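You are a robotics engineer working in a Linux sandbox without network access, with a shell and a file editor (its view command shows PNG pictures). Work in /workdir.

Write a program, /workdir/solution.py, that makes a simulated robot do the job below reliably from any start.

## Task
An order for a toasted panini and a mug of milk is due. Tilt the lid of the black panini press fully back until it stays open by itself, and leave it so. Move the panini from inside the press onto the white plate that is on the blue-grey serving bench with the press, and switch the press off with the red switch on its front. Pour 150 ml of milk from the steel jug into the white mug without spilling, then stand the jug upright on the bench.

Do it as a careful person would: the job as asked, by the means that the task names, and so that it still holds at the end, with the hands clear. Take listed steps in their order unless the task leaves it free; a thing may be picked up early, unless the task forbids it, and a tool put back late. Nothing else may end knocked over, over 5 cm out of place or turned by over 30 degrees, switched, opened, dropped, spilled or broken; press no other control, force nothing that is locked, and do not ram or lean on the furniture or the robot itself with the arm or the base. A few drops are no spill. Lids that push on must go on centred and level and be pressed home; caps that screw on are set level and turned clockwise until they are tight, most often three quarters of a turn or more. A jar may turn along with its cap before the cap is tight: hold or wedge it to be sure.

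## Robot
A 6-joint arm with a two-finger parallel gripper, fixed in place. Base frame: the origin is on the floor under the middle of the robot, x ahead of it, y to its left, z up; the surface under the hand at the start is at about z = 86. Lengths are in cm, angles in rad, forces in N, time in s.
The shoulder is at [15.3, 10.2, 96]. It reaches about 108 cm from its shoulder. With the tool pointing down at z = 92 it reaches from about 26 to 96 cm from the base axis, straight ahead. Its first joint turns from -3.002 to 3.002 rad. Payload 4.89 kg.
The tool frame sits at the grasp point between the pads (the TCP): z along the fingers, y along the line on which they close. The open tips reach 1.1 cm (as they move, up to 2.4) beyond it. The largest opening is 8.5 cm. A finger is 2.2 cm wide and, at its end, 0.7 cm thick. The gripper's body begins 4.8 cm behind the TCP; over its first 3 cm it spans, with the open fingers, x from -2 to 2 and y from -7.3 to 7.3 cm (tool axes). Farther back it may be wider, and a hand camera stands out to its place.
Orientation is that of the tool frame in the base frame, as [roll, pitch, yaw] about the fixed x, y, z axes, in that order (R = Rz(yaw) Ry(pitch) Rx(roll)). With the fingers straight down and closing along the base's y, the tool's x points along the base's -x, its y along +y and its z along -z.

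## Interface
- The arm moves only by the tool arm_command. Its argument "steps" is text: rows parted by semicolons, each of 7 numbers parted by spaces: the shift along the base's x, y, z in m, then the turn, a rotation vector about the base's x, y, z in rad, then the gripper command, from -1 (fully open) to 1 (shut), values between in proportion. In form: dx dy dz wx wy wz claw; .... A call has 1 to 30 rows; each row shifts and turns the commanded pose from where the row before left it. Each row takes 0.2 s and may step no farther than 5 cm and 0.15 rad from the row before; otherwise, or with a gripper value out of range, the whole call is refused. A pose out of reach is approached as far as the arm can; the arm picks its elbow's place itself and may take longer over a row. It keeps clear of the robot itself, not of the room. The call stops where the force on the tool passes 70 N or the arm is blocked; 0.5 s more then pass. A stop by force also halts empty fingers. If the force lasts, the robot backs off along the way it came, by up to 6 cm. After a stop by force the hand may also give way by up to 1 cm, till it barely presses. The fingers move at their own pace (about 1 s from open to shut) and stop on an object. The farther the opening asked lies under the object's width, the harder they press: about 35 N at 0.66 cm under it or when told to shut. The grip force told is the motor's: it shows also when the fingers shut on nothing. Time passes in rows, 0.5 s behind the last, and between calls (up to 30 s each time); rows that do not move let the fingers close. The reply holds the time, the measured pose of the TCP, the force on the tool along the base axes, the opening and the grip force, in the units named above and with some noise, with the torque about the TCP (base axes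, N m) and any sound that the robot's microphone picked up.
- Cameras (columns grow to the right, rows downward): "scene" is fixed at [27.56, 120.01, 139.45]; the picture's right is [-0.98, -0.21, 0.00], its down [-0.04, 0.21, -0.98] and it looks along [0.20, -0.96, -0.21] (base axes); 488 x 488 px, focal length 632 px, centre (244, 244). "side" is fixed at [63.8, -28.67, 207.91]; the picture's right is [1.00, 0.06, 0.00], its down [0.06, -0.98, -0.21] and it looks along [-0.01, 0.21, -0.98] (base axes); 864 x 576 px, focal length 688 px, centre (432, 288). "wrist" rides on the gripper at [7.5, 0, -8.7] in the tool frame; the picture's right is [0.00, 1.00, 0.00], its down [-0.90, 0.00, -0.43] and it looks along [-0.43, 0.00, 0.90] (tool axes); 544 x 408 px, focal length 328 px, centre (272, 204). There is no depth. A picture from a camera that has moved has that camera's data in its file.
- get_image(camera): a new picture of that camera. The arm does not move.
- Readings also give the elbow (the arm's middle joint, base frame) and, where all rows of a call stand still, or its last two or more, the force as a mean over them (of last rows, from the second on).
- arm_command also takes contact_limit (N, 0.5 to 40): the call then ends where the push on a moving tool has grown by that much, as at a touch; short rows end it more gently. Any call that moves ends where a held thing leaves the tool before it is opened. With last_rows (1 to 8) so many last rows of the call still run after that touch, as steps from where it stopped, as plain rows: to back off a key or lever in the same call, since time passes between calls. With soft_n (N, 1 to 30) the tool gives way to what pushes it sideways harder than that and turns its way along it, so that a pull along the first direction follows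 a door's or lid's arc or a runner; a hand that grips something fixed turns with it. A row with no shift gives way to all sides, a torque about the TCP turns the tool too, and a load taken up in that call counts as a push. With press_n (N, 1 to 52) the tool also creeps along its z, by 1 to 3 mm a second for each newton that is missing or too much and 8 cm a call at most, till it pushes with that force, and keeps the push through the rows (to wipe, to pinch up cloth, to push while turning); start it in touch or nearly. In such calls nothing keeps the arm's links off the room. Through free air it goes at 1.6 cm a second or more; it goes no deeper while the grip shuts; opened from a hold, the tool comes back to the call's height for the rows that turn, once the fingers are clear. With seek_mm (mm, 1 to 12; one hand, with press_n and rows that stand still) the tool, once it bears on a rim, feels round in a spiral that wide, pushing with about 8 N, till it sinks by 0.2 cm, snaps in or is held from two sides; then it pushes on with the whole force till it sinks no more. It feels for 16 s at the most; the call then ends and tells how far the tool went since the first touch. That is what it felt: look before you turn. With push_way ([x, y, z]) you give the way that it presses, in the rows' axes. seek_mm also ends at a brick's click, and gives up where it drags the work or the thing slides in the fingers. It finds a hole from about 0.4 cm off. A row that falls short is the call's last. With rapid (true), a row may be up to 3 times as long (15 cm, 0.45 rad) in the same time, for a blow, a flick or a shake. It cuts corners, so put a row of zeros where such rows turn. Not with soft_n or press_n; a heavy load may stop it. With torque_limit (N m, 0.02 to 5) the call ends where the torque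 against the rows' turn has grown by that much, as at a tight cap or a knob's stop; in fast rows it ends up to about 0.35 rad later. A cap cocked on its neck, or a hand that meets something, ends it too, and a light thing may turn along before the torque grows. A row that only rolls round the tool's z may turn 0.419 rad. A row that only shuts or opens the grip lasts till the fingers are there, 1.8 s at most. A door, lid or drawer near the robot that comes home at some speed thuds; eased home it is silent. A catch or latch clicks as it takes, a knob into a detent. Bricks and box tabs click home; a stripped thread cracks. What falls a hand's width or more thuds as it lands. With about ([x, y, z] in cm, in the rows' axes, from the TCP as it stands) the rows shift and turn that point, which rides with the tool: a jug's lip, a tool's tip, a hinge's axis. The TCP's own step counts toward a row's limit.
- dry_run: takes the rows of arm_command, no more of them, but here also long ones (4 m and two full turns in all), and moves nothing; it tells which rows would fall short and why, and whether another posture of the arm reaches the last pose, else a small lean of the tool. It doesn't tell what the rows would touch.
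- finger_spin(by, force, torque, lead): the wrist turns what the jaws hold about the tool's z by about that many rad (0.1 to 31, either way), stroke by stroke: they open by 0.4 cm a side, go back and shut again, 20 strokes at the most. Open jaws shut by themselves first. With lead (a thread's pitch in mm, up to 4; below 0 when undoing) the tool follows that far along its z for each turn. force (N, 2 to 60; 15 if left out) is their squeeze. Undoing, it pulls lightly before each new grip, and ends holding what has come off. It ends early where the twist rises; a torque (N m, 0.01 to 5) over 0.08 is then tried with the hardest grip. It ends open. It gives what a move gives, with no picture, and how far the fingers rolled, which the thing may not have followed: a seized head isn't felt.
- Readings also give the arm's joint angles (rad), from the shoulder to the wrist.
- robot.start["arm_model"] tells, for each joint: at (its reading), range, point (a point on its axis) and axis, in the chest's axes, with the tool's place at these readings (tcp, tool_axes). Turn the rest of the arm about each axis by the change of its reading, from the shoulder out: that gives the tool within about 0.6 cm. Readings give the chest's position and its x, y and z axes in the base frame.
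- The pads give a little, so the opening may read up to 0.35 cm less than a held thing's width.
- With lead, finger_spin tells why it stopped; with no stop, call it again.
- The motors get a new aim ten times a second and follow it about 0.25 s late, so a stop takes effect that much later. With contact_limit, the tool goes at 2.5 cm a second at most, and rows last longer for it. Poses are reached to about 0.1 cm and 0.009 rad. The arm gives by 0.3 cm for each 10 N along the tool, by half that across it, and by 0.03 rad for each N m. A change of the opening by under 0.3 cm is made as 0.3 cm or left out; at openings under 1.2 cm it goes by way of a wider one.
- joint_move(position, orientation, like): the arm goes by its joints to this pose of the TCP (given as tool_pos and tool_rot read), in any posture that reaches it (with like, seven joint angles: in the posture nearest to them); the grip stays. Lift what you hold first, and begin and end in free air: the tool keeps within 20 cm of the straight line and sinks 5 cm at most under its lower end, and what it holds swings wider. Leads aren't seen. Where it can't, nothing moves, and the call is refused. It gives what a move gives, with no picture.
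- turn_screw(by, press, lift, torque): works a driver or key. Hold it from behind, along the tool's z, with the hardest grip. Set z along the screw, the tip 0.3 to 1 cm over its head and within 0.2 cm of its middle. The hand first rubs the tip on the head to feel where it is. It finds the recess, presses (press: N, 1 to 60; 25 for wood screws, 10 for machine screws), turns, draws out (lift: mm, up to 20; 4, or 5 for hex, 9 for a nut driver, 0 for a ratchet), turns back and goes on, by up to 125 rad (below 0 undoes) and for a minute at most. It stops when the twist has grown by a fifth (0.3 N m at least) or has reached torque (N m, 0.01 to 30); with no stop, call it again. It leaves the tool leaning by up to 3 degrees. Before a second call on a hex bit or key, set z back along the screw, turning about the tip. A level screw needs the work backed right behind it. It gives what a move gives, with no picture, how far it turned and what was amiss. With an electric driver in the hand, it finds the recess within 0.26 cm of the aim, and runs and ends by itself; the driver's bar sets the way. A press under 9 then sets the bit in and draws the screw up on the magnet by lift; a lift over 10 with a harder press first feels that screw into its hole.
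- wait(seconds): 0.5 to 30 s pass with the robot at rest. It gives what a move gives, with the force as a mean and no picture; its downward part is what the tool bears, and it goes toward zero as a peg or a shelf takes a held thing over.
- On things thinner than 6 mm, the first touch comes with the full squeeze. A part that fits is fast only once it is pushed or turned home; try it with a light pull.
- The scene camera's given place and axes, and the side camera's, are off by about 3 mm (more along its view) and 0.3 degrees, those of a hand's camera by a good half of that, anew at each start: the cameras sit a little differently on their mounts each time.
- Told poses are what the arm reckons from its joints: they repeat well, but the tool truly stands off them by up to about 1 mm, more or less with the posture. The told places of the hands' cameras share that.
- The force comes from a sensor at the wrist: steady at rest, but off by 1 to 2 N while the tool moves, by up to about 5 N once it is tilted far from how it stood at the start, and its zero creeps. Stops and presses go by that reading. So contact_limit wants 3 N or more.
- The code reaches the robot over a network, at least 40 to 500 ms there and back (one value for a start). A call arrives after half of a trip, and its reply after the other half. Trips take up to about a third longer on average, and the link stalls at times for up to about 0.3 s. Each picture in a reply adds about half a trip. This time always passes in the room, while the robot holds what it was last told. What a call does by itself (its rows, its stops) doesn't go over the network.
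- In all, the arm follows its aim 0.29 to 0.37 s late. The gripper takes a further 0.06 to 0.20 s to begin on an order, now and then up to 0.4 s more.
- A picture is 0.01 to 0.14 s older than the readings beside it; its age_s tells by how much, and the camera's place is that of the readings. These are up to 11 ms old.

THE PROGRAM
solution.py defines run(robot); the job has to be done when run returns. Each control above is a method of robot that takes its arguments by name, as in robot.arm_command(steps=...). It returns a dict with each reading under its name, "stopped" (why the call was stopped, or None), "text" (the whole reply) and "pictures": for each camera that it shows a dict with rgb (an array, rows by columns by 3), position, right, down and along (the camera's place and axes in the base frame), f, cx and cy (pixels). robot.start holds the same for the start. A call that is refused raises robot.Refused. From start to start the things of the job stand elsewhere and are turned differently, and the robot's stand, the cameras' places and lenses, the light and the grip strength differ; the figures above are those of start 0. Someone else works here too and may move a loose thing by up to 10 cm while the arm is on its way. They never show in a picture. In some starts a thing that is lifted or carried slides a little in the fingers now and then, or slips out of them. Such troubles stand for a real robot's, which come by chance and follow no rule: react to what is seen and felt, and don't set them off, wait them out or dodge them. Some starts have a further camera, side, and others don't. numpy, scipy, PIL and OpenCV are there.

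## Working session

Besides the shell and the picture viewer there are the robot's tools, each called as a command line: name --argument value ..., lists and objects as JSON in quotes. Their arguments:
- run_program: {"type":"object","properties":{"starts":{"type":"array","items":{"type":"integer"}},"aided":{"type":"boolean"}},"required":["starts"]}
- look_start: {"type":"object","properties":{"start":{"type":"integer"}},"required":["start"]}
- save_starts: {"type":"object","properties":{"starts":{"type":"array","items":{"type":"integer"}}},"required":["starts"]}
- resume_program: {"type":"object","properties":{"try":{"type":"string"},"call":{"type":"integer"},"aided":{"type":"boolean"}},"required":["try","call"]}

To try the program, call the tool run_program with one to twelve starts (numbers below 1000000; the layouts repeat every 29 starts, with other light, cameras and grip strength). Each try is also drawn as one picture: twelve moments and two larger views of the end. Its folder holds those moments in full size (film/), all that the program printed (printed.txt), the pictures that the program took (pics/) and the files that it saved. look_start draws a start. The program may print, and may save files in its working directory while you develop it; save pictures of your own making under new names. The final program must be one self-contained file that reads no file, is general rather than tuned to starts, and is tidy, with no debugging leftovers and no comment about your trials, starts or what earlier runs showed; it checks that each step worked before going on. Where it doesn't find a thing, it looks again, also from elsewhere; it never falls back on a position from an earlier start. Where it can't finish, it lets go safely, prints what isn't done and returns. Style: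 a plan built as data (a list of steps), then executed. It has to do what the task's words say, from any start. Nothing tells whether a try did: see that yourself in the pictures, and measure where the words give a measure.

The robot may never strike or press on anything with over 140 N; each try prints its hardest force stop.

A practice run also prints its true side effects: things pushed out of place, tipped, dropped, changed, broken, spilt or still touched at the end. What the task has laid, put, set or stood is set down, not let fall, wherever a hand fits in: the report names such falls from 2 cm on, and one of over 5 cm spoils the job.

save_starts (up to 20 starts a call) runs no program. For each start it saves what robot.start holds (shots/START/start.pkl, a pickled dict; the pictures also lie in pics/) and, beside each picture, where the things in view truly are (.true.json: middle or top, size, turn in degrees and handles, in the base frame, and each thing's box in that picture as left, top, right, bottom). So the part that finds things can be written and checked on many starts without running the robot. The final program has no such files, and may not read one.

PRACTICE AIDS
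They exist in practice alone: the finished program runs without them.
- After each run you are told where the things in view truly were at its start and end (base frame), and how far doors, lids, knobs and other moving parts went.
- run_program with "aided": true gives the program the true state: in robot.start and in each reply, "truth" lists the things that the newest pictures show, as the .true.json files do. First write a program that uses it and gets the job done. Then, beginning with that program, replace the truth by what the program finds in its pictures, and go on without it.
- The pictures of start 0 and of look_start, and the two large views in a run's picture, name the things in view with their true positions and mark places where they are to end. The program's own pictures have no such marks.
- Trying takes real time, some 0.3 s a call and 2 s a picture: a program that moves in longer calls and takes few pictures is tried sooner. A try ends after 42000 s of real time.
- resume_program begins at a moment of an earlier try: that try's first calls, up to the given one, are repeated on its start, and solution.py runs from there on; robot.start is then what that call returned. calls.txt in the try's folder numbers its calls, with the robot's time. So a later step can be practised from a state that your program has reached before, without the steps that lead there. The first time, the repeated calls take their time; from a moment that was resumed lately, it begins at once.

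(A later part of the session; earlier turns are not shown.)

```bash
cd /workdir && cat src/a_head* src/b_arm*
```

```text
"""Serve a toasted panini and a mug of milk.

Lengths are in cm and angles in rad. Places are in the robot's base frame unless
a comment names another one. Everything is located with the wrist camera.
"""
from collections import namedtuple
from itertools import islice, product, takewhile

import cv2
import numpy as np
from scipy.ndimage import gaussian_filter1d
from scipy.spatial.transform import Rotation

MILK_ML = 150.0
MILK_SHORTFALL = 8.0  # a pour that is short by more than this is topped up

BENCH = 86.0
UP = np.array([0.0, 0.0, 1.0])
DEG = np.pi / 180

# The gripper, and the wrist camera in the tool frame (axes: right, down, along).
FULL_OPENING = 8.5
CAMERA_PLACE = np.array([7.5, 0.0, -8.72])
CAMERA_AXES = np.array([[0.0, -0.9026, -0.4304], [1.0, 0.0, 0.0], [0.0, -0.4304, 0.9026]])

# The press in its own frame: origin on the bench under the hinge, x to its back.
HINGE = np.array([0.0, 0.0, 7.1])
BAR_REACH, BAR_RADIUS = 30.1, 1.1
BAR_SHUT, BAR_OPEN = 14.2 * DEG, 102.7 * DEG
GRILL_MIDDLE = np.array([-15.3, 0.0, 5.8])
SWITCH = np.array([-25.4, -11.0, 2.7])
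LAMP = np.array([-24.85, -8.5, 2.7])

PANINI_LENGTH, PANINI_WIDTH, PANINI_HEIGHT = 26.8, 6.3, 3.7
PLATE_RADIUS, PLATE_HEIGHT = 10.0, 2.0

# The mug in its own frame: origin under its axis, x to its handle.
MUG_RADIUS, MUG_BORE, MUG_HEIGHT, MUG_HANDLE = 3.9, 3.5, 9.5, 7.7

# The jug in its own frame: origin under its axis, x to its spout.
JUG_RADIUS, JUG_HEIGHT, JUG_HANDLE = 4.3, 11.0, 8.15
JUG_LIP = np.array([4.3, 0.0, JUG_HEIGHT])
JUG_HELD_AT = 7.0


class Trouble(Exception):
    """A step did not go as it should."""


# ---------------------------------------------------------------- geometry

def unit(vector):
    vector = np.asarray(vector, float)
    return vector / np.linalg.norm(vector)


def turn(x=0.0, y=0.0, z=0.0):
    """Rotation matrix of a rotation vector."""
    return Rotation.from_rotvec([x, y, z]).as_matrix()


def wrapped(angle):
    return (angle + np.pi) % (2 * np.pi) - np.pi


def heading(yaw):
    return np.array([np.cos(yaw), np.sin(yaw), 0.0])


def axes(z, x):
    """Rotation matrix with the given z axis and an x axis as near to x as can be."""
    z = unit(z)
    x = unit(np.asarray(x, float) - z * np.dot(x, z))
    return np.column_stack([x, np.cross(z, x), z])


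class Pose:
    """A rigid placement; `a @ b` chains two, and calling one moves points."""

    def __init__(self, pos=(0.0, 0.0, 0.0), rot=np.eye(3)):
        self.pos, self.rot = np.array(pos, float), np.array(rot, float)

    def __call__(self, points):
        return np.asarray(points, float) @ self.rot.T + self.pos

    def __matmul__(self, other):
        return Pose(self(other.pos), self.rot @ other.rot)

    def inverse(self):
        return Pose(-self.pos @ self.rot, self.rot.T)

    def shifted(self, shift):
        return Pose(self.pos + shift, self.rot)

    def raised(self, height):
        return self.shifted(height * UP)

    def step_to(self, other):
        """Shift and rotation vector that lead to the other pose."""
        return other.pos - self.pos, Rotation.from_matrix(other.rot @ self.rot.T).as_rotvec()

    def distance(self, other):
        """Distance along the bench."""
        return float(np.hypot(*(other.pos - self.pos)[:2]))

    @property
    def yaw(self):
        return float(np.arctan2(self.rot[1, 0], self.rot[0, 0]))


def standing(x, y, yaw=0.0, height=0.0):
    return Pose([x, y, BENCH + height], turn(z=yaw))


def line(start, end, step=4.0, swing=0.12):
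    """Poses along the straight way from start (left out) to end."""
    shift, rotvec = start.step_to(end)
    count = int(max(1, np.ceil(np.linalg.norm(shift) / step), np.ceil(np.linalg.norm(rotvec) / swing)))
    return [Pose(start.pos + shift * k, turn(*(rotvec * k)) @ start.rot)
            for k in np.arange(1, count + 1) / count]


def camera_pose(place, target, down=(1.0, 0.0, 0.0)):
    """Tool pose that puts the wrist camera at a place, looking at a target."""
    frame = axes(np.subtract(target, place), down)
    rot = np.column_stack([-frame[:, 1], frame[:, 0], frame[:, 2]]) @ CAMERA_AXES.T
    return Pose(place - rot @ CAMERA_PLACE, rot)


# ---------------------------------------------------------------- the arm

ARM_ROOT = np.array([6.0, 0.0, 96.0])
UPPER_ARM, FOREARM, WRIST_LINK, HAND = 42.5, 39.2, 10.0, 24.2
UPPER_ARM_OFFSET, FOREARM_OFFSET, WRIST_OFFSET = 13.8, 0.7, 13.4
TOOL_AT_ZERO = np.array([[-1.0, 0.0, 0.0], [0.0, 0.0, 1.0], [0.0, 1.0, 0.0]])
JOINT_LOW = np.array([-2.9, -1.55, 0.25, -1.05, 0.3, -3.0])
JOINT_HIGH = np.array([2.9, 1.85, 2.76, 4.65, 2.84, 3.0])

# Balls (x, y, z, radius) that cover the hand and its camera, in the tool frame.
HAND_BALLS = np.array(
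    [[0, 0, -20, 4.2], [0, 0, -16, 4.2], [0, 0, -12, 4.2], [0, 0, -8, 3.4], [4, 0, -11, 2], [7.8, 0, -10, 2.4]]
    + [[0, side * y, z, r] for side in (-1, 1) for y, z, r in ((5, -6, 2.3), (5.2, -3, 1.7), (4.6, 0, 1.2))])


def joints_for(pose):
    """Joint angles that put the tool at a pose, or None where there are none."""
    wrist = pose.pos - HAND * pose.rot[:, 2] - ARM_ROOT
    radius = np.hypot(wrist[0], wrist[1])
    if radius < WRIST_OFFSET + 2:
        return None
    pan = np.arctan2(wrist[1], wrist[0]) - np.arcsin(WRIST_OFFSET / radius)
    rot = turn(z=-pan) @ pose.rot
    bend = np.arccos(np.clip(rot[1, 2], -1, 1))
    lean = np.arctan2(-rot[0, 2], -rot[2, 2])
    out = np.sqrt(radius ** 2 - WRIST_OFFSET ** 2) - WRIST_LINK * np.cos(lean)
    up = wrist[2] + WRIST_LINK * np.sin(lean)
    cosine = (out ** 2 + up ** 2 - UPPER_ARM ** 2 - FOREARM ** 2) / (2 * UPPER_ARM * FOREARM)
    if abs(cosine) > 1:
        return None
    elbow = np.arccos(cosine)
    lift = np.arctan2(out, up) - np.arctan2(FOREARM * np.sin(elbow), UPPER_ARM + FOREARM * cosine)
    roll = turn(x=bend) @ turn(y=-lean) @ rot @ TOOL_AT_ZERO.T
    return np.array([pan, lift, elbow, lift + elbow - lean, bend, np.arctan2(roll[0, 2], roll[0, 0])])


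def reachable(pose):
    """Joint angles for a pose if they all lie well inside their ranges, else None."""
    joints = joints_for(pose)
    inside = joints is not None and np.all(joints > JOINT_LOW) and np.all(joints < JOINT_HIGH)
    return joints if inside else None


def within_reach(pose):
    """The pose, with the tool leaned outward just as far as the arm needs to reach it."""
    outward = np.cross(unit((pose.pos - ARM_ROOT) * [1, 1, 0]), UP)
    for lean in np.arange(0, 25, 3) * DEG:
        leaned = Pose(pose.pos, turn(*(lean * outward)) @ pose.rot)
        joints = joints_for(leaned)
        if joints is not None and joints[2] > JOINT_LOW[2] + 0.1:
            return leaned
    return pose


def arm_at(joints):
    """Tool pose at these joint angles, and balls that cover the arm's links."""
    pan, lift, elbow, flex, bend, roll = joints
    lean = lift + elbow - flex
    side = np.array([0.0, 1.0, 0.0])
    middle = UPPER_ARM * np.array([np.sin(lift), 0, np.cos(lift)])
    end = middle + FOREARM * np.array([np.sin(lift + elbow), 0, np.cos(lift + elbow)])
    wrist = end + WRIST_OFFSET * side + WRIST_LINK * np.array([np.cos(lean), 0, -np.sin(lean)])
    balls = [[*(middle * k + UPPER_ARM_OFFSET * side), 7.0 if k in (0, 1) else 5.5] for k in np.linspace(0, 1, 9)]
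    balls += [[*(middle + (end - middle) * k + FOREARM_OFFSET * side), 4.5] for k in np.linspace(0, 1, 9)]
    balls += [[*(end + k * side), 5.5] for k in (FOREARM_OFFSET, WRIST_OFFSET / 2, WRIST_OFFSET)]
    balls = np.array(balls + [[*wrist, 5.5]])
    root = Pose(ARM_ROOT, turn(z=pan))
    rot = turn(y=lean) @ turn(x=-bend) @ turn(y=roll) @ TOOL_AT_ZERO
    return root @ Pose(wrist + HAND * rot[:, 2], rot), placed(root, balls)


def placed(pose, balls):
    return np.column_stack([pose(balls[:, :3]), balls[:, 3]])


def block(pose, middle, half_x, half_y, rounding, height):
    """An upright obstacle with a rounded rectangle for its outline."""
    return [*pose([*middle, 0.0])[:2], pose.yaw, half_x, half_y, rounding, BENCH + height]


def clearance(balls, blocks):
    """Least gap between any of the balls and any of the blocks."""
    if not len(balls) or not len(blocks):
        return np.inf
    x, y, yaw, half_x, half_y, rounding, top = np.array(blocks).T
    dx, dy = balls[:, 0, None] - x, balls[:, 1, None] - y
    out_x = np.abs(dx * np.cos(yaw) + dy * np.sin(yaw)) - half_x
    out_y = np.abs(dy * np.cos(yaw) - dx * np.sin(yaw)) - half_y
    beside = np.hypot(out_x.clip(0), out_y.clip(0)) + np.maximum(out_x, out_y).clip(None, 0) - rounding
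    above = balls[:, 2, None] - top
    gap = np.hypot(beside.clip(0), above.clip(0)) + np.maximum(beside, above).clip(None, 0)
    return float(np.min(gap - balls[:, 3, None]))


def path_clearance(poses, blocks, load=np.zeros((0, 4))):
    """Least gap of the arm, the hand and its load on a path; -inf if the arm can't follow it."""
    least, before = np.inf, None
    for pose in poses:
        joints = reachable(pose)
        if joints is None or (before is not None and np.max(np.abs(joints - before)) > 1.0):
            return -np.inf
        links = arm_at(joints)[1]
        balls = np.vstack([links, placed(pose, HAND_BALLS), placed(pose, load)])
        least = min(least, clearance(balls, blocks), np.min(links[:, 2] - links[:, 3]) - BENCH)
        before = joints
    return least


def swing(start, end, step, swing_step):
    """Poses from start (left out) to end with every joint moving evenly."""
    first, last = joints_for(start), joints_for(end)
    if first is None or last is None:
        return line(start, end, step, swing_step)
    poses = [arm_at(first + (last - first) * k)[0] for k in np.linspace(0, 1, 21)]
    steps = np.array([[np.linalg.norm(part) for part in a.step_to(b)] for a, b in zip(poses, poses[1:])])
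    count = int(max(1, np.ceil(20 * np.max(steps / [step, swing_step]))))
    return [arm_at(first + (last - first) * k)[0] for k in np.arange(1, count + 1) / count]


class Arm:
    """Moves the arm and the fingers, and keeps the latest readings."""

    def __init__(self, robot):
        self.robot = robot
        self.reading = robot.start
        self.opening = FULL_OPENING

    @property
    def pose(self):
        return Pose(self.reading['tool_pos'], Rotation.from_euler('xyz', self.reading['tool_rot']).as_matrix())

    @property
    def width(self):
        return self.reading['width']

    @property
    def squeeze(self):
        return self.reading['grip_force']

    def send(self, steps, **limits):
        """Run (shift, rotation vector) steps; returns why they were stopped, or None."""
        claw = np.clip(1 - 2 * self.opening / FULL_OPENING, -1, 1)
        rows = [' '.join('%.5f' % value for value in (*shift / 100, *rotvec, claw)) for shift, rotvec in steps]
        for first in range(0, len(rows), 30):
            self.reading = self.robot.arm_command(steps='; '.join(rows[first:first + 30]), **limits)
            if self.reading['stopped']:
                return self.reading['stopped']
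        return None

    def steps_through(self, poses, step=4.8, swing_step=0.145):
        dense = [self.pose]
        for pose in poses:
            dense += line(dense[-1], pose, step, swing_step)
        return [a.step_to(b) for a, b in zip(dense, dense[1:])]

    def follow(self, poses, step=4.8, swing_step=0.145):
        """Go through the poses, expecting to meet nothing."""
        stopped = self.send(self.steps_through(poses, step, swing_step))
        if stopped:
            raise Trouble('a move was stopped: ' + stopped)

    def move(self, pose, step=4.0, swing_step=0.12):
        self.follow([pose], step, swing_step)

    def feel(self, pose, force, step=0.3):
        """Go slowly towards a pose; tells whether something was touched on the way."""
        return bool(self.send(self.steps_through([pose], step), contact_limit=force))

    def grip(self, opening):
        self.opening = opening
        self.send([(np.zeros(3), np.zeros(3))])

    def wait(self, seconds):
        self.reading = self.robot.wait(seconds=seconds)

    def route(self, goal, blocks, load=np.zeros((0, 4)), step=4.5, swing_step=0.135):
        """The lowest way to a pose that keeps clear of the blocks, or None."""
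        start = self.pose
        ends = [path_clearance([pose], blocks, load) for pose in (start, goal)]
        wanted = min([3.0] + [gap - 0.3 for gap in ends if np.isfinite(gap)])
        for height in BENCH + np.array([0, 18, 24, 30, 38, 46]):
            first, last = (within_reach(pose.raised(height - pose.pos[2])) if height > pose.pos[2] else pose
                           for pose in (start, goal))
            poses = [] if first is start else line(start, first, step, swing_step)
            poses += swing(first, last, step, swing_step)
            poses += [] if last is goal else line(last, goal, step, swing_step)
            if path_clearance(poses, blocks, load) >= wanted:
                return poses
        return None
```

```bash
cd /workdir && cat src/c_milk.py src/d_vision.py
```

```text
# ---------------------------------------------------------------- the milk

# The insides of the two vessels: heights over the base, and the radius at each.
INSIDE = {'jug': np.array([[0.4, 1.5, 4.1, 7.0, 10.0, JUG_HEIGHT], [4.15, 4.16, 4.0, 3.7, 3.35, 3.4]]),
          'mug': np.array([[0.5, MUG_HEIGHT], [3.3, MUG_BORE]])}
POUR_SILL = np.array([4.25, 0.0, 11.2])
POUR_HEAD = 0.29  # how high the milk stands over the sill when the stream thins out
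MENISCUS = 0.18


def bore(vessel, height):
    return np.interp(height, *INSIDE[vessel])


def milk_under(vessel, point, tilt=0.0):
    """Millilitres in a tilted vessel when the milk's surface goes through a point of it."""
    edges = np.linspace(*INSIDE[vessel][0, [0, -1]], 1001)
    heights = (edges[1:] + edges[:-1]) / 2
    radii = bore(vessel, heights)
    shore = point[0] + (heights - point[2]) / np.tan(max(tilt, 1e-6))
    half = np.arccos(np.clip(shore / radii, -1, 1))
    return float(np.sum(radii ** 2 * (half - np.sin(half) * np.cos(half))) * (edges[1] - edges[0]))


def tilt_that_leaves(millilitres):
    """The tilt at which the jug keeps this much and no more."""
    tilts = np.arange(92, 15, -1.0) * DEG
    kept = [milk_under('jug', POUR_SILL + turn(y=-tilt) @ (POUR_HEAD * UP), tilt) for tilt in tilts]
    return float(np.interp(millilitres, kept, tilts))


class Pour(namedtuple('Pour', 'mug direction lift ready')):
    """A way to pour: the jug starts `lift` over the bench, and its lip is over the mug by the tilt `ready`."""

    def jug_at(self, tilt):
        gap = np.interp(tilt, [10 * DEG, self.ready], [MUG_RADIUS + 1.6, 1.3])
        wall_room = ((MUG_RADIUS - gap) * np.cos(tilt) + 0.3) / max(np.sin(tilt), 0.1)
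        camera_room = 3.5 - 6.7 * np.cos(tilt)
        height = max(self.lift + JUG_HEIGHT * np.cos(tilt), MUG_HEIGHT + max(2.2, wall_room, camera_room))
        rot = turn(z=self.direction) @ turn(y=tilt)
        return Pose(self.mug.pos - gap * heading(self.direction) + height * UP - rot @ JUG_LIP, rot)


# ---------------------------------------------------------------- vision

def box_corners(xs, ys, zs):
    return np.array([[x, y, z] for x in xs for y in ys for z in zs], float)


def circle(radius, height, angles):
    """Points of a level circle, and their outward normals."""
    normals = np.column_stack([np.cos(angles), np.sin(angles), np.zeros(len(angles))])
    return np.reshape(radius, (-1, 1)) * normals + height * UP, normals


def around(count):
    return (np.arange(count) + 0.5) * 2 * np.pi / count - np.pi


def segment(start, end, normal, count):
    return np.linspace(start, end, count), np.tile(np.array(normal, float), (count, 1))


def joined(*outlines):
    return tuple(np.vstack(part) for part in zip(*outlines))


def both_sides(*outlines):
    """The outlines together with their mirror images in y."""
    points, normals = joined(*outlines)
    return joined((points, normals), (points * [1, -1, 1], normals * [1, -1, 1]))


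def jug_rim(angles):
    """The teardrop that the jug's rim makes, at angles from the spout."""
    near = [circle(np.interp(np.abs(a) / DEG, *JUG_RIM), JUG_HEIGHT, a)[0] for a in (angles - 0.03, angles, angles + 0.03)]
    normals = np.cross(near[2] - near[0], UP)
    return near[1], normals / np.linalg.norm(normals, axis=1, keepdims=True)


def on_lid(angle, outline):
    """An outline of the lid, given from the hinge, in the press's frame."""
    return HINGE + outline[0] @ turn(y=angle).T, outline[1] @ turn(y=angle).T


# Distance of the jug's rim from its axis, by degrees from the spout.
JUG_RIM = np.array([[0, 5, 10, 15, 20, 25, 30, 35, 45, 180], [4.35, 4.3, 4.15, 3.96, 3.77, 3.63, 3.53, 3.47, 3.44, 3.44]])
JUG_HANDLE_EDGES = both_sides(segment([-4.4, 0.7, 9.5], [-6.2, 0.7, 9.5], [0, 1, 0], 5),
                              segment([-6.6, 0.7, 9.2], [-7.6, 0.7, 8.2], [0, 1, 0], 4))
FINGER_PADS = both_sides(segment([-1.1, FULL_OPENING / 2, -1.6], [-1.1, FULL_OPENING / 2, 0.6], [-1, 0, 0], 10),
                         segment([-0.7, FULL_OPENING / 2, 1.1], [0.7, FULL_OPENING / 2, 1.1], [0, 0, 1], 10))
MUG_HANDLE_TOP = segment([4.7, 0, 8.2], [6.8, 0, 7.6], [0, 1, 0], 6)
SHUT_PRESS = both_sides(on_lid(11.5 * DEG, segment([-21, 14.4, 4], [-10, 14.4, 4], [0, 1, 0], 8)),
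                        segment([-30.15, 0.5, 14.4], [-30.15, 8, 14.4], [-1, 0, 0], 10),
                        segment([-29.7, 9.7, 14.3], [-28.6, 10.8, 14.3], [-0.7, 0.7, 0], 3),
                        segment([-27.2, 11.7, 14.2], [-25, 11.7, 13.8], [0, 1, 0], 4),
                        segment([-23.55, 12.2, 12.5], [-23.55, 13, 12.5], [-1, 0, 0], 2))
LID_UNDERSIDE = both_sides(segment([-22, 14, 1], [-4, 14, 1], [0, 1, 0], 12),
                           segment([-24.3, 1, 1], [-24.3, 13, 1], [-1, 0, 0], 4),
                           segment([-23.2, 1, 1], [-23.2, 13, 1], [-1, 0, 0], 4),
                           segment([-1.5, 8.5, 0], [-1.5, 13, 0], [1, 0, 0], 3))
PANINI_OUTLINE = both_sides(segment([-11, 3.1, 2], [11, 3.1, 2], [0, 1, 0], 12),
                            segment([13.5, 0.3, 2.7], [13.2, 1.6, 2.7], [1, 0, 0], 4),
                            segment([-13.5, 0.3, 2.7], [-13.2, 1.6, 2.7], [-1, 0, 0], 4))


class View:
    """A wrist picture that can be probed at points in space; hidden points give NaN."""

    def __init__(self, picture, tool, mount, width, held, grasp):
        self.tool = tool
        self.camera = tool @ mount
        self.focal, self.centre = picture['f'], np.array([picture['cx'], picture['cy']]) - 0.5
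        self.rgb = cv2.GaussianBlur(np.asarray(picture['rgb'], np.float32), (0, 0), 0.7)
        red, green, blue = np.moveaxis(self.rgb, 2, 0)
        self.bare_shade = np.log(self.rgb.mean(axis=2) + 25)
        hidden = np.zeros(red.shape, np.uint8)
        for corners in self.hand_parts(width) + self.load_parts(held, grasp):
            cv2.fillConvexPoly(hidden, cv2.convexHull(self.pixels(tool(corners)).astype(np.int32)), 1)
        self.shade = np.where(hidden, np.nan, self.bare_shade).astype(np.float32)
        self.warmth = np.where(hidden, np.nan, (red - blue) / (red + blue + 80)).astype(np.float32)
        self.redness = np.where(hidden, np.nan, (red - green) / (red + green + 30)).astype(np.float32)

    @staticmethod
    def hand_parts(width):
        half, tip = width / 2, np.interp(width, [0, 5, FULL_OPENING], [2.7, 2.3, 1.4])
        parts = [box_corners((-1.4, 1.4), (half - 0.3, half + 1.7), (tip - 4.2, tip)),
                 np.vstack([box_corners((-2, 2), (half - 0.2, half + 3.4), (tip - 4.2, tip - 5)),
                            box_corners((-2, 2), (1.5, 7.3), (-6.0,))])]
        return parts + [part * [1, -1, 1] for part in parts]

    @staticmethod
    def load_parts(held, grasp):
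        if held == 'panini':
            return [grasp(box_corners((-7, 7), (-3.3, 3.3), (0.5, 3.2)))]
        if held == 'jug':
            points, normals = jug_rim(around(36))
            return [grasp(np.vstack([points + 0.2 * normals, circle(JUG_RADIUS, 0, around(18))[0]]))]
        return []

    def pixels(self, points):
        local = (points - self.camera.pos.astype(np.float32)) @ self.camera.rot.astype(np.float32)
        return (self.focal * local[..., :2] / np.maximum(local[..., 2:], 0.5) + self.centre).astype(np.float32)

    def probe(self, image, points):
        """Values of an image where the points (rows by columns by 3) show."""
        return cv2.remap(image, self.pixels(points), None, cv2.INTER_LINEAR, borderValue=(np.nan,) * 4)


# Judges give, for an outline laid at many poses, how well each of its points agrees with a view.

def across(view, image, place, outline, *offsets):
    points, normals = outline
    return [view.probe(image, place(points + offset * normals)) for offset in offsets]


def tint(points, image):
    return lambda view, place: view.probe(getattr(view, image), place(points))


def edge(outline, width, contrast, image='shade'):
    """Higher inside the outline than outside; a negative contrast asks for the opposite."""
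    def judge(view, place):
        inner, outer = across(view, getattr(view, image), place, outline, -width, width)
        return np.tanh((inner - outer) / contrast)
    return judge


def ridge(outline, width, contrast):
    """Brighter on the outline than on both sides of it."""
    def judge(view, place):
        inner, middle, outer = across(view, view.shade, place, outline, -width, 0, width)
        return np.tanh((middle - np.maximum(inner, outer)) / contrast)
    return judge


def seam(outline, width, contrast, image='shade'):
    """Changing across the outline, in whichever way, more than along it."""
    sideways = (outline[0], np.cross(outline[1], UP))

    def judge(view, place):
        inner, middle, outer = across(view, getattr(view, image), place, outline, -width, 0, width)
        back, ahead = across(view, getattr(view, image), place, sideways, -width, width)
        return (np.tanh((np.abs(middle - inner) + np.abs(middle - outer)) / contrast)
                - np.tanh((np.abs(middle - back) + np.abs(middle - ahead)) / contrast))
    return judge


def streak(outline, width, contrast):
    """A thin line or an edge of any kind, also on what the hand holds."""
    def judge(view, place):
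        steps = np.abs(np.diff(across(view, view.bare_shade, place, outline, *np.linspace(-width, width, 5)), axis=0))
        return np.tanh(np.tensordot([0.3, 0.5, 0.5, 0.3], steps, 1) / contrast)
    return judge


def agreement(views, judges, base, changes, share):
    """Mean verdict for each change (shift, rotation vector) of a pose; at least a share must be in view."""
    scores = []
    for chunk in np.array_split(changes, len(changes) // 4000 + 1):
        rots = (base.rot @ Rotation.from_rotvec(chunk[:, 3:]).as_matrix()).transpose(0, 2, 1).astype(np.float32)
        origins = base(chunk[:, :3])[:, None].astype(np.float32)

        def place(points):
            return points.astype(np.float32) @ rots + origins

        verdicts = np.hstack([judge(view, place) for view in views for judge in judges])
        seen = np.isfinite(verdicts).sum(axis=1)
        scores.append(np.nansum(verdicts, axis=1) / np.maximum(seen, share * verdicts.shape[1] / len(views)))
    return np.concatenate(scores)


def grid(spans, steps):
    ranges = [np.arange(-round(span / step), round(span / step) + 1) * step if step else [0.0]
              for span, step in zip(spans, steps)]
    return np.stack(np.meshgrid(*ranges, indexing='ij'), axis=-1).reshape(-1, 6)


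def changed(pose, change):
    return pose @ Pose(change[:3], turn(*change[3:]))


def fit(views, judges, guess, spans, steps, share=0.7, halvings=3):
    """The pose near a guess that agrees best with the views, and its score.

    Spans and steps are for x, y, z and the turns about them, in the guess's frame."""
    changes = grid(spans, steps)
    for level in range(2 * halvings + 1):
        scores = agreement(views, judges, guess, changes, share)
        best = changes[np.argmax(scores)]
        finer = np.array(steps) / 2 ** (level // 2 + 1)
        changes = best + grid(finer, finer)
    return changed(guess, best), float(scores.max())


def flat(x, y, yaw=0.0):
    return (x, y, 0.0, 0.0, 0.0, yaw)


def candidates(views, judges, near, reach, step, share, count=4):
    """The best places on the bench, well apart, for a round outline."""
    changes = grid(flat(min(reach, 26.0), reach), flat(step, step))
    base = standing(*near.pos[:2])
    scores = agreement(views, judges, base, changes, share)
    found = []
    for _ in range(count):
        best = changes[np.argmax(scores)]
        found.append(changed(base, best))
        scores[np.hypot(*(changes - best)[:, :2].T) < 2.5] = -np.inf
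    return found


def best_of(fits, least):
    pose, score = max(fits, key=lambda item: item[1], default=(None, -np.inf))
    return pose if score > least else None


def pixel_size(views, place):
    """How many cm a pixel covers at a place, in the nearest view."""
    return min(np.linalg.norm(view.camera.pos - place) / view.focal for view in views)


def finger_offset(view):
    """How far the open fingers show off their true place, in the tool frame; None if they do not show."""
    pose = view.tool
    for width, span in ((0.3, 0.8), (0.12, 0.25)):
        pose, score = fit([view], [edge(FINGER_PADS, width, -0.6, 'bare_shade')], pose,
                          (span, span, span, 0, 0, 0), (span / 8, span / 8, span / 8, 0, 0, 0), halvings=2)
    return (view.tool.inverse() @ pose).pos if score > 0.55 else None


def find_plate(views, near, reach, things):
    rim = circle(PLATE_RADIUS - 0.05, PLATE_HEIGHT - 0.1, around(48))
    share = 0.3 if len(views) == 1 else 0.7
    fits = [fit(views, [edge(rim, 0.25, 0.5)], place, flat(0.6, 0.6), flat(0.2, 0.2), share)
            for place in candidates(views, [edge(rim, 0.6, 0.5)], near, reach, 0.6, share)]
    return best_of(fits, 0.55)


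def mug_judges(count):
    return [ridge(circle((MUG_RADIUS + MUG_BORE) / 2, MUG_HEIGHT - 0.1, around(count)), 0.45, 0.12),
            edge(circle(MUG_RADIUS, MUG_HEIGHT - 0.2, around(count)), 0.25, 0.3)]


def find_mug(views, near, reach, things):
    share = 0.35 if len(views) == 1 else 0.7
    mug = best_of([fit(views, mug_judges(72), place, flat(0.3, 0.3), flat(0.1, 0.1), share)
                   for place in candidates(views, mug_judges(24), near, reach, 0.3, share)], 0.33)
    if mug is None:
        return None
    turned, score = fit(views, [ridge(MUG_HANDLE_TOP, 1.1, 0.3)], mug, flat(0, 0, np.pi), flat(0, 0, 4 * DEG), halvings=1)
    return turned if score > 0.5 else Pose(mug.pos, near.rot)


def jug_judges(width):
    rim = jug_rim(around(48))
    return [seam(rim, width, 0.4), edge(rim, 0.3, 0.04, 'warmth'), seam(JUG_HANDLE_EDGES, 0.25, 0.4)]


def find_jug(views, near, reach, things):
    ring = circle(JUG_RIM[1, -1], JUG_HEIGHT, around(24))
    coarse = [seam(ring, 0.3, 0.3), edge(ring, 0.5, 0.04, 'warmth')]
    fine = jug_judges(max(0.15, 1.6 * pixel_size(views, near.pos + JUG_HEIGHT * UP)))
    fits = []
    for place in candidates(views, coarse, near, reach, 0.3, 0.7, count=6):
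        colour = agreement(views, [tint(circle(2.0, JUG_HEIGHT, around(12))[0], 'warmth')], place, np.zeros((1, 6)), 0.5)
        if colour[0] < 0.22 and ('mug' not in things or place.distance(things['mug']) > MUG_RADIUS + JUG_RADIUS - 1):
            fits.append(fit(views, fine, place, flat(0.6, 0.6, np.pi), flat(0.12, 0.12, 5 * DEG)))
    return best_of(fits, 0.35)


def find_press(views, near, reach, things):
    bar = near @ Pose([-BAR_REACH, 0, 0])
    outline = (SHUT_PRESS[0] + [BAR_REACH, 0, 0], SHUT_PRESS[1])
    bar, _ = fit(views, [edge(outline, 0.9, -0.25)], bar, flat(reach, reach, 10 * DEG), flat(0.6, 0.6, 5 * DEG), halvings=1)
    bar, score = fit(views, [edge(outline, 0.25, -0.3)], bar, flat(0.8, 0.8, 3 * DEG), flat(0.1, 0.1, 0.5 * DEG))
    return best_of([(bar @ Pose([BAR_REACH, 0, 0]), score)], 0.4)


def lid_angle(view, press):
    """How far the raised lid is tilted back, or None if its underside does not show."""
    fits = [(angle, fit([view], [edge(on_lid(angle, LID_UNDERSIDE), 0.4, -0.3)], press, (0, 1, 0.6, 0, 0, 0), (0, 0.2, 0.2, 0, 0, 0),
                        halvings=0)[1]) for angle in np.arange(60, 111, 2) * DEG]
    return best_of(fits, 0.35)


def find_switch(view, press):
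    """Pose of the red rocker, or None, and whether the lamp beside it is lit."""
    face = box_corners((-0.4, 0, 0.4), (-0.45, 0, 0.45), (0,))
    judges = [tint(face, 'redness'), edge(circle(0.75, 0, around(12)), 0.3, 0.3, 'redness')]
    rocker = best_of([fit([view], judges, press @ Pose(SWITCH), flat(2.5, 1.5), flat(0.1, 0.1), halvings=0)], 0.25)
    if rocker is None:
        return None, False
    spread = np.arange(-0.6, 0.61, 0.1)
    glow = view.probe(view.rgb[..., 0], rocker(LAMP - SWITCH + box_corners(spread, spread, (0,)))[None])
    return rocker, bool(np.nanmax(glow) > 120)


def support_height(place, things):
    """Height over the bench of what a panini at this place lies on."""
    if place.distance(things['press'] @ Pose(GRILL_MIDDLE)) < 11:
        return GRILL_MIDDLE[2]
    return PLATE_HEIGHT - 0.2 if place.distance(things['plate']) < PLATE_RADIUS else 0.0


def find_panini(views, near, reach, things):
    pose, spans = near, flat(reach, reach, np.pi / 2)
    for width, step in ((1.2, 1.0), (0.8, 0.5), (0.5, 0.3)):
        pose = standing(*pose.pos[:2], pose.yaw, support_height(pose, things))
        pose, score = fit(views, [edge(PANINI_OUTLINE, width, 0.12, 'warmth')], pose, spans, flat(step, step, 5 * step * DEG), halvings=2)
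        spans = flat(2.0, 1.5, 5 * DEG)
    return best_of([(pose, score)], 0.4)


def lies_at(view, panini):
    """Whether both long sides of the panini show where they should."""
    return fit([view], [edge(PANINI_OUTLINE, 0.8, 0.12, 'warmth')], panini, flat(0, 0.5), flat(0, 0.25), 0.4, halvings=0)[1] > 0.65


def jug_in_hand(view, seat, loose):
    """The held jug's pose in the tool frame, or None if its rim does not show.

    It is sought close by a seat or, if it may be loose, slid down and swung about the pads."""
    pads = Pose(JUG_HELD_AT * UP)
    points, normals = jug_rim(np.linspace(-85, 85, 69) * DEG)
    rim = (points - pads.pos, normals)
    centre = view.tool @ seat @ pads
    if loose:
        guesses = [centre @ Pose(rot=turn(y=angle)) @ Pose(-1.4 * UP) for angle in np.arange(-56, 25, 1.5) * DEG]
        spans, steps = (0, 0, 1.8, 0, 0, 28 * DEG), (0, 0, 0.1, 0, DEG, 4 * DEG)
    else:
        guesses, spans, steps = [centre], (0.8, 0.5, 0.9, 0, 0, 12 * DEG), (0.1, 0.1, 0.15, 0, 0, 3 * DEG)
    rough = best_of([fit([view], [streak(rim, 0.14, 0.25)], guess, spans, steps, halvings=0) for guess in guesses], 0.0)
    found = rough and best_of([fit([view], [streak(rim, 0.07, 0.25)], rough, 1.5 * np.array(steps), np.array(steps) / 2)],
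                              0.35 if loose else 0.6)
    return found and view.tool.inverse() @ found @ pads.inverse()


def wall_lines(view, vessel, near, levels):
    """For each level, how clear a line runs there on the vessel's far inner wall; None if it does not show."""
    rim = [streak(jug_rim(around(96)), 0.12, 0.25)] if vessel == 'jug' else [
        ridge(circle((MUG_RADIUS + MUG_BORE) / 2, MUG_HEIGHT - 0.1, around(96)), 0.35, 0.12),
        edge(circle(MUG_RADIUS, MUG_HEIGHT - 0.2, around(96)), 0.12, 0.3)]
    pose = best_of([fit([view], rim, near, (0.7, 0.7, 0.6, 0, 0, 0), (0.1, 0.1, 0.2, 0, 0, 0), halvings=4)], 0.4)
    if pose is None:
        return None
    away = -pose.inverse()(view.camera.pos)
    arc = np.arctan2(away[1], away[0]) + np.linspace(-50, 50, 81) * DEG
    wall = view.probe(view.bare_shade, pose([circle(bore(vessel, level), level, arc)[0] for level in levels]))
    slope = np.gradient(cv2.blur(wall, (9, 1)), levels, axis=0)
    return np.tanh(np.abs(slope) / 0.6).mean(axis=1)


def milk_in(vessel, views, near, least, most):
    """Millilitres in a standing vessel, between two bounds, or None if too few views show it."""
    levels = np.arange(0.2, 8.0, 0.02)
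    lines = [found for found in (wall_lines(view, vessel, near, levels) for view in views) if found is not None]
    if len(lines) < 2:
        return None
    clarity = np.nansum(lines, axis=0)
    amounts = np.array([milk_under(vessel, level * UP) for level in levels])
    band = np.argmax(gaussian_filter1d(clarity, 7) * (amounts >= least) * (amounts <= most))
    if vessel == 'jug':
        return float(amounts[band])
    # On white china only the band's upper edge is sharp, and that lies a meniscus over the level.
    top = band + np.argmin(gaussian_filter1d(clarity, 7, order=1)[band:band + 25])
    return milk_under(vessel, (levels[top] - MENISCUS) * UP)


FINDERS = {'press': find_press, 'plate': find_plate, 'mug': find_mug, 'jug': find_jug, 'panini': find_panini}
```

```bash
cd /workdir && sed -n 1,360p src/e_job.py
```

```text
# ---------------------------------------------------------------- the job

def ring_of_balls(radius, height, size, count=12):
    return [[*(radius * heading(angle))[:2], height, size] for angle in np.arange(count) * 2 * np.pi / count]


# Balls that cover the things that are carried, each in its own frame.
LOADS = {
    None: np.zeros((0, 4)),
    'panini': np.array([[x, y, PANINI_HEIGHT / 2, PANINI_HEIGHT / 2]
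                        for x in np.linspace(-11.6, 11.6, 9) for y in (-1.4, 1.4)]),
    'jug': np.array(ring_of_balls(3.8, 0.5, 0.5) + ring_of_balls(3.4, 4.0, 0.7) + ring_of_balls(3.0, 8.0, 0.6)
                    + [[-5.5, 0, 3.8, 0.9], [-7.2, 0, 5.5, 0.9], [-7.3, 0, 8.0, 0.9], [-5.5, 0, 9.0, 0.9]]),
}

# The tool in the jug's frame: the fingers straddle the body and the rim wedges
# between their links, so that the jug cannot swing.
JUG_GRIP = Pose(JUG_HELD_AT * UP, axes([np.sin(20 * DEG), 0, -np.cos(20 * DEG)], [1, 0, 0]))

# Camera places (x, y, height over the bench) for looking over the bench.
SURVEYS = (((47, -26, 47), (47, -1, 47), (47, 24, 47)),
           ((36, 36, 40), (56, 36, 40), (56, 12, 40), (36, 12, 40),
            (36, -12, 40), (56, -12, 40), (56, -36, 40), (36, -36, 40)))
# Shifts of the viewpoint when a thing does not show where it was.
AROUND = ((0, 0), (9, 0), (0, 9), (-9, 0), (0, -9))


def panini_grip(lean):
    """The tool in the panini's frame, leaned about its length; the lower finger stays just off the ground."""
    middle = Pose(PANINI_HEIGHT / 2 * UP, turn(x=lean))
    return middle @ Pose((0.45 + 3.4 * abs(np.sin(lean))) * UP, axes(-UP, [1, 0, 0]))


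def carries(start, goal):
    """(cost, poses) of the ways on which the jug might be carried, cheapest first.

    A jug that hangs askew is righted at once or, as a second choice, along the way."""
    along = (goal.pos - start.pos) * [1, 1, 0]
    sideways = np.cross(UP, along) / max(np.linalg.norm(along), 1e-6)
    short = wrapped(goal.yaw - start.yaw)
    askew = standing(0, 0, start.yaw).step_to(start)[1] @ turn(z=start.yaw)
    options = product((2.0, 4.5, 7.0, 12.5), (0, 7, -7, 14, -14), (short, short - np.copysign(2 * np.pi, short)),
                      (0, 1) if np.linalg.norm(askew) > 3 * DEG else (0,))

    def cost(option):
        height, bulge, spin, late = option
        return 1.5 * height + abs(bulge) / 4 + max(0.0, -bulge * sideways[0]) / 2 + 2 * abs(spin) + 4 * late

    for option in sorted(options, key=cost):
        height, bulge, spin, late = option
        count = int(max(np.hypot(np.linalg.norm(along), 2.4 * bulge) / 1.6, abs(spin) / 0.07)) + 4
        shares = np.linspace(0, 1, count + 1)
        way = []
        for share in shares - np.sin(2 * np.pi * shares) / (4 * np.pi):
            x, y, _ = start.pos + share * along + bulge * np.sin(np.pi * share) * sideways
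            tilt = late * (1 - share) * askew
            base = standing(x, y, start.yaw + share * spin, height + JUG_RADIUS * np.sin(np.linalg.norm(tilt)))
            way.append(base @ Pose(rot=turn(*tilt)))
        yield cost(option), line(start, way[0], 1.2) + way[1:] + line(way[-1], goal, 1.2)


class Job:
    """What is known of the scene, and the steps that change it."""

    def __init__(self, robot):
        self.robot = robot
        self.arm = Arm(robot)
        self.mount = Pose(CAMERA_PLACE, CAMERA_AXES)
        self.things = {}
        self.lid_up = False
        self.held = None
        self.grasp = Pose()
        self.switch_force = 14.0
        self.jug_home = self.pour = None
        self.seat = self.seat_width = None  # where the held jug shows in the hand, and the opening then
        self.spare = None  # how much milk is to stay in the jug
        self.in_mug, self.gauged, self.poured_in_full = 0.0, True, False

    # -- getting about

    def blocks(self, without=()):
        """Obstacles on the bench."""
        known = {name: pose for name, pose in self.things.items() if name != self.held and name not in without}
        found = []
        if 'press' in known:
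            press = known['press']
            lid = block(press, (3.5, 0), 5, 15, 0, 38) if self.lid_up else block(press, (-15, 0), 15.5, 15, 0, 16)
            found += [block(press, (-11.7, 0), 13.2, 15, 0, 7), lid]
            if 'utensils' not in without:
                found += [block(press, (-10, 0), 35, 80, 0, 3.3)]
        if 'plate' in known:
            found += [block(known['plate'], (0, 0), 0, 0, PLATE_RADIUS, PLATE_HEIGHT)]
        if 'panini' in known:
            top = known['panini'].pos[2] - BENCH + PANINI_HEIGHT
            found += [block(known['panini'], (0, 0), PANINI_LENGTH / 2 - 2, PANINI_WIDTH / 2 - 2, 2, top)]
        if 'mug' in known:
            found += [block(known['mug'], (0, 0), 0, 0, MUG_RADIUS, MUG_HEIGHT),
                      block(known['mug'], (MUG_HANDLE - 2.7, 0), 2, 0, 0.8, MUG_HEIGHT - 1)]
        if 'jug' in known:
            found += [block(known['jug'], (0, 0), 0, 0, JUG_RADIUS, JUG_HEIGHT),
                      block(known['jug'], (2.8 - JUG_HANDLE, 0), 2, 0, 0.8, JUG_HEIGHT - 1)]
        return found

    def load(self):
        return placed(self.grasp, LOADS[self.held])

    def holding_at(self, pose):
        """The tool pose that puts the held thing at a pose."""
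        return pose @ self.grasp.inverse()

    def travel(self, goal):
        pace = (2.5, 0.09) if self.held else (4.5, 0.135)
        way = self.arm.route(goal, self.blocks(), self.load(), *pace)
        if way is None:
            raise Trouble('there is no free way to %s' % np.round(goal.pos))
        self.arm.follow(way)

    def hand_is_empty(self):
        return self.arm.squeeze < 0.9 or self.arm.width < FULL_OPENING / 2

    def check_held(self):
        if self.hand_is_empty():
            raise Trouble('the %s slipped from the fingers' % self.held)

    def release(self):
        """Let go of what is held where it is, and draw the hand up."""
        pose = self.arm.pose @ self.grasp
        height = support_height(pose, self.things) if self.held == 'panini' else 0.0
        self.things[self.held] = standing(*pose.pos[:2], pose.yaw, height)
        self.held, self.grasp, self.pour = None, Pose(), None
        self.arm.grip(FULL_OPENING)
        self.arm.move(self.arm.pose.raised(2), step=0.7)
        self.arm.move(within_reach(self.arm.pose.raised(7)), step=2.5)

    # -- looking

    def look(self):
        picture = self.robot.get_image(camera='wrist')['pictures']['wrist']
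        return View(picture, self.arm.pose, self.mount, self.arm.width, self.held, self.grasp)

    def look_from(self, poses):
        """A view from the first of these poses that the arm can take, or None."""
        for pose in poses:
            if path_clearance([pose], self.blocks(), self.load()) > 1.5:
                self.travel(pose)
                return self.look()
        return None

    def look_down(self, x, y, height):
        return self.look_from([camera_pose(np.array([x, y, BENCH + height]), [x, y, BENCH])])

    def align_camera(self):
        """Correct the camera's place on the hand by where the open fingers show against the bench."""
        views = [self.look_down(33.0, y, 36) for y in (-12, 0, 12)]
        offsets = [offset for offset in map(finger_offset, filter(None, views)) if offset is not None]
        if offsets:
            self.mount = self.mount.shifted(-np.median(offsets, axis=0))

    def viewpoints(self, name, place):
        """Tool poses, best first, from which a thing at this place shows well."""
        if name == 'press':
            return [camera_pose(place + [-back, 0, height], place + [-22, 0, 6])
                    for back, height in ((38, 42), (42, 40), (46, 38))]
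        if name == 'panini':
            yaw = self.things['panini'].yaw
            return [camera_pose(place + 6 * heading(yaw + flip) + [-back, 0, 29], place, -heading(yaw + flip))
                    for back in (0, 5, 10, 15) for flip in self.by_ease(yaw, place)]
        if self.held:
            rot = turn(z=(self.arm.pose @ self.grasp).yaw)
            offsets = [[-11, 0, 13.5]] if self.held == 'jug' else [[0, 8, 13], [0, -8, 13]]
            poses = [self.holding_at(Pose(place + rot @ offset, rot)) for offset in offsets]
            return sorted(poses, key=self.arm.pose.distance)
        height = 40 if name == 'plate' else 30
        return [camera_pose(place + [back, 0, height], place + [1.5, 0, 6]) for back in (0, 4, -4)]

    def by_ease(self, yaw, place):
        """The two ways round (0, pi) of a hand along this yaw, the less twisted first."""
        inward = np.arctan2(-place[1], ARM_ROOT[0] - place[0])
        return sorted((0.0, np.pi), key=lambda flip: abs(wrapped(yaw + flip - inward - 0.2)))

    def spot(self, name, view, reach):
        """Look for a thing in one view, within reach of its last place; keeps and returns what is found."""
        found = FINDERS[name]([view], self.things[name], reach, self.things)
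        if found is not None:
            self.things[name] = found
        return found

    def locate(self, name):
        """Find a thing anew from close by: where it was, else around there, else anywhere."""
        missed = 0
        for _ in range(12):
            if name not in self.things:
                seek = self.seek_panini if name == 'panini' else self.survey
                seek()
            last = self.things[name]
            view = self.look_from(self.viewpoints(name, last.pos + [*AROUND[missed], 0]))
            found = view and self.spot(name, view, 14.0)
            if found and not missed and found.distance(last) < 1.5:
                return found
            missed = 0 if found else missed + 1
            if missed == len(AROUND):
                if self.held:
                    break
                del self.things[name]
                missed = 0
        raise Trouble('the %s was not found' % name)

    def survey(self):
        """Look over the bench until the press, the plate, the mug and the jug are known."""
        if self.arm.pose.pos[2] < BENCH + 30:
            self.arm.move(self.arm.pose.raised(min(15.0, BENCH + 30 - self.arm.pose.pos[2])))
        self.arm.opening = 0.0
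        for places, far_end in zip(SURVEYS, (standing(105, -5), standing(95, -15))):
            if self.arm.pose.pos[1] > 0:
                places = places[::-1]
            views = list(filter(None, [self.look_down(*place) for place in places]))
            for name in ('plate', 'mug', 'jug'):
                if name not in self.things:
                    self.note(name, FINDERS[name](views, standing(45, 0), 55.0, self.things))
            if 'press' not in self.things:
                view = self.look_from(self.viewpoints('press', far_end.pos))
                self.note('press', view and find_press([view], far_end, 20.0, self.things))
            missing = [name for name in ('press', 'plate', 'mug', 'jug') if name not in self.things]
            if not missing:
                self.arm.opening = FULL_OPENING
                return
        raise Trouble('not found: ' + ', '.join(missing))

    def note(self, name, pose):
        if pose is not None:
            self.things[name] = pose

    # -- the lid

    def at_bar(self, angle, pitch):
        """Tool pose with the lid's bar between the fingers, the hand pitched down by `pitch`."""
        press = self.things['press']
        along = np.clip(press.inverse()(ARM_ROOT)[1], -4, 4)
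        place = HINGE + [-BAR_REACH * np.cos(angle), along, BAR_REACH * np.sin(angle)]
        return press @ Pose(place, axes([np.cos(pitch), 0, -np.sin(pitch)], [0, -1, 0]))

    def lid_arc(self):
        """Tool poses that lead the bar up and over, flattening the hand as its reach runs out."""
        poses, pitch = [], 45 * DEG
        for degrees in [*range(17, 60, 3), *np.arange(60, 100.1, 1.25)]:
            pitch = min(pitch, np.interp(degrees, [60, 78, 88, 100], [45, 40, 35, 22]) * DEG)
            while pitch > 10 * DEG and reachable(self.at_bar(degrees * DEG, pitch)) is None:
                pitch -= DEG
            if pitch <= 10 * DEG:
                break
            poses.append(self.at_bar(degrees * DEG, pitch))
        return poses

    def open_lid(self):
        self.arm.opening = 0.0
        self.locate('press')
        start, arc = self.at_bar(BAR_SHUT, 45 * DEG), self.lid_arc()
        self.arm.opening = 4.6
        self.travel(start @ Pose([0, 0, -9]))
        self.arm.move(start @ Pose([0, 0, -4.5]))
        if self.arm.feel(start, 8):
            self.arm.move(start @ Pose([0, 0, -9]))
            raise Trouble("the fingers did not get round the lid's bar")
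        # The bar rides loosely between the fingers; a firm grip would drag the press.
        self.arm.grip(2 * BAR_RADIUS + 0.7)
        if self.arm.send(self.arm.steps_through(arc)):
            reached = int(np.argmin([np.linalg.norm(pose.pos - self.arm.pose.pos) for pose in arc]))
            self.arm.follow(arc[reached::-1] + [start, start @ Pose([0, 0, -9])])
            raise Trouble('the lid stuck on its way up')
        self.arm.wait(1)
        self.arm.move(arc[-1] @ Pose([0, 0, -8]), step=2)
        self.lid_up = True
        self.arm.opening = FULL_OPENING

    def lid_is_open(self):
        press = self.things['press']
        for back in (40, 45):
            view = self.look_from([camera_pose(press([-back, 0, 40]), press([-6, 0, 12]))])
            if view and (lid_angle(view, press) or 0.0) > 92 * DEG:
                return True
        self.lid_up = False
        return False

    # -- the panini

    def seek_panini(self):
        """Look for the panini on the grill, and from there along the way to the plate."""
        grill = self.things['press'] @ Pose(GRILL_MIDDLE, turn(z=np.pi / 2))
        for place in [grill] + line(grill, Pose(self.things['plate'].pos, grill.rot), step=14):
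            self.things['panini'] = place
            view = self.look_from(self.viewpoints('panini', place.pos))
            if view and self.spot('panini', view, 14.0):
                return
        del self.things['panini']
        raise Trouble('the panini was not found')

    def way_to_panini(self):
        """The panini's pose, turned to suit the wrist, and the least lean of the hand that gets at it."""
        seen, blocks = self.things['panini'], self.blocks(['panini', 'plate', 'utensils'])
        for lean in np.array([0, 6, -6, 11, -11, 16, -16]) * DEG:
            for flip in self.by_ease(seen.yaw, seen.pos):
                panini = seen @ Pose(rot=turn(z=flip))
                if path_clearance([(panini @ panini_grip(lean)).raised(h) for h in (3.3, 0)], blocks) > -1:
                    return panini, lean
        raise Trouble('the panini lies where the hand cannot take it')

    def take_panini(self):
        self.arm.opening = FULL_OPENING
        self.locate('panini')
        panini, lean = self.way_to_panini()
        self.things['panini'], grip = panini, panini @ panini_grip(lean)
        self.travel(within_reach(grip.raised(8)))
        seen = self.spot('panini', self.look(), 6.0)
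        if seen is None or seen.distance(panini) > 2.0:
            raise Trouble('the panini has moved')
        self.arm.move(grip.raised(3.3))
        blocked = not lies_at(self.look(), panini)
        if blocked or (self.arm.feel(grip, 3, step=0.35) and self.arm.pose.pos[2] > grip.pos[2] + 1):
            self.arm.move(within_reach(grip.raised(8)))
            raise Trouble('the way down to the panini is not free')
        self.squeeze_gently(PANINI_WIDTH * np.cos(lean) + 0.5 * PANINI_HEIGHT * abs(np.sin(lean)))
        self.held, self.grasp = 'panini', self.arm.pose.inverse() @ panini
        self.arm.move(self.arm.pose.raised(3), step=0.8)
        self.check_held()

    def squeeze_gently(self, width):
        """Close on the panini just enough to carry it."""
        for opening in np.arange(width - 0.15, PANINI_WIDTH - 0.8, -0.03):
            self.arm.grip(opening + 0.6)
            self.arm.grip(opening)
            self.arm.wait(0.5)
            if self.arm.squeeze > 4.2:
                return
        raise Trouble('the fingers did not find the panini')

    def on_plate(self):
        """The panini's pose on the plate that leaves the most room and needs the least turn."""
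        plate, now = self.things['plate'], (self.arm.pose @ self.grasp).yaw
        others = self.blocks(['plate', 'press'])

        def merit(pose):
            if reachable(self.holding_at(pose)) is None or reachable(self.holding_at(pose.raised(12))) is None:
                return -np.inf
            room = path_clearance([self.holding_at(pose)], others, self.load())
            spare = clearance(placed(pose, LOADS['panini']), self.blocks(['plate']))
            return min(room, 3) * 4 + min(spare, 12) - 2 * abs(wrapped(pose.yaw - now))

        return max((Pose(plate.pos + 1.8 * UP, turn(z=now + k * 15 * DEG)) for k in range(-8, 9)), key=merit)

    def put_panini(self):
        for _ in range(4):
            goal = self.holding_at(self.on_plate())
            self.travel(goal.raised(11))
            self.check_held()
            self.locate('plate')
            if self.holding_at(self.on_plate()).distance(goal) > 1.5:
                continue
            plate = self.things['plate']
            goal = self.holding_at(self.on_plate())
            self.arm.move(goal.raised(3), step=2)
```

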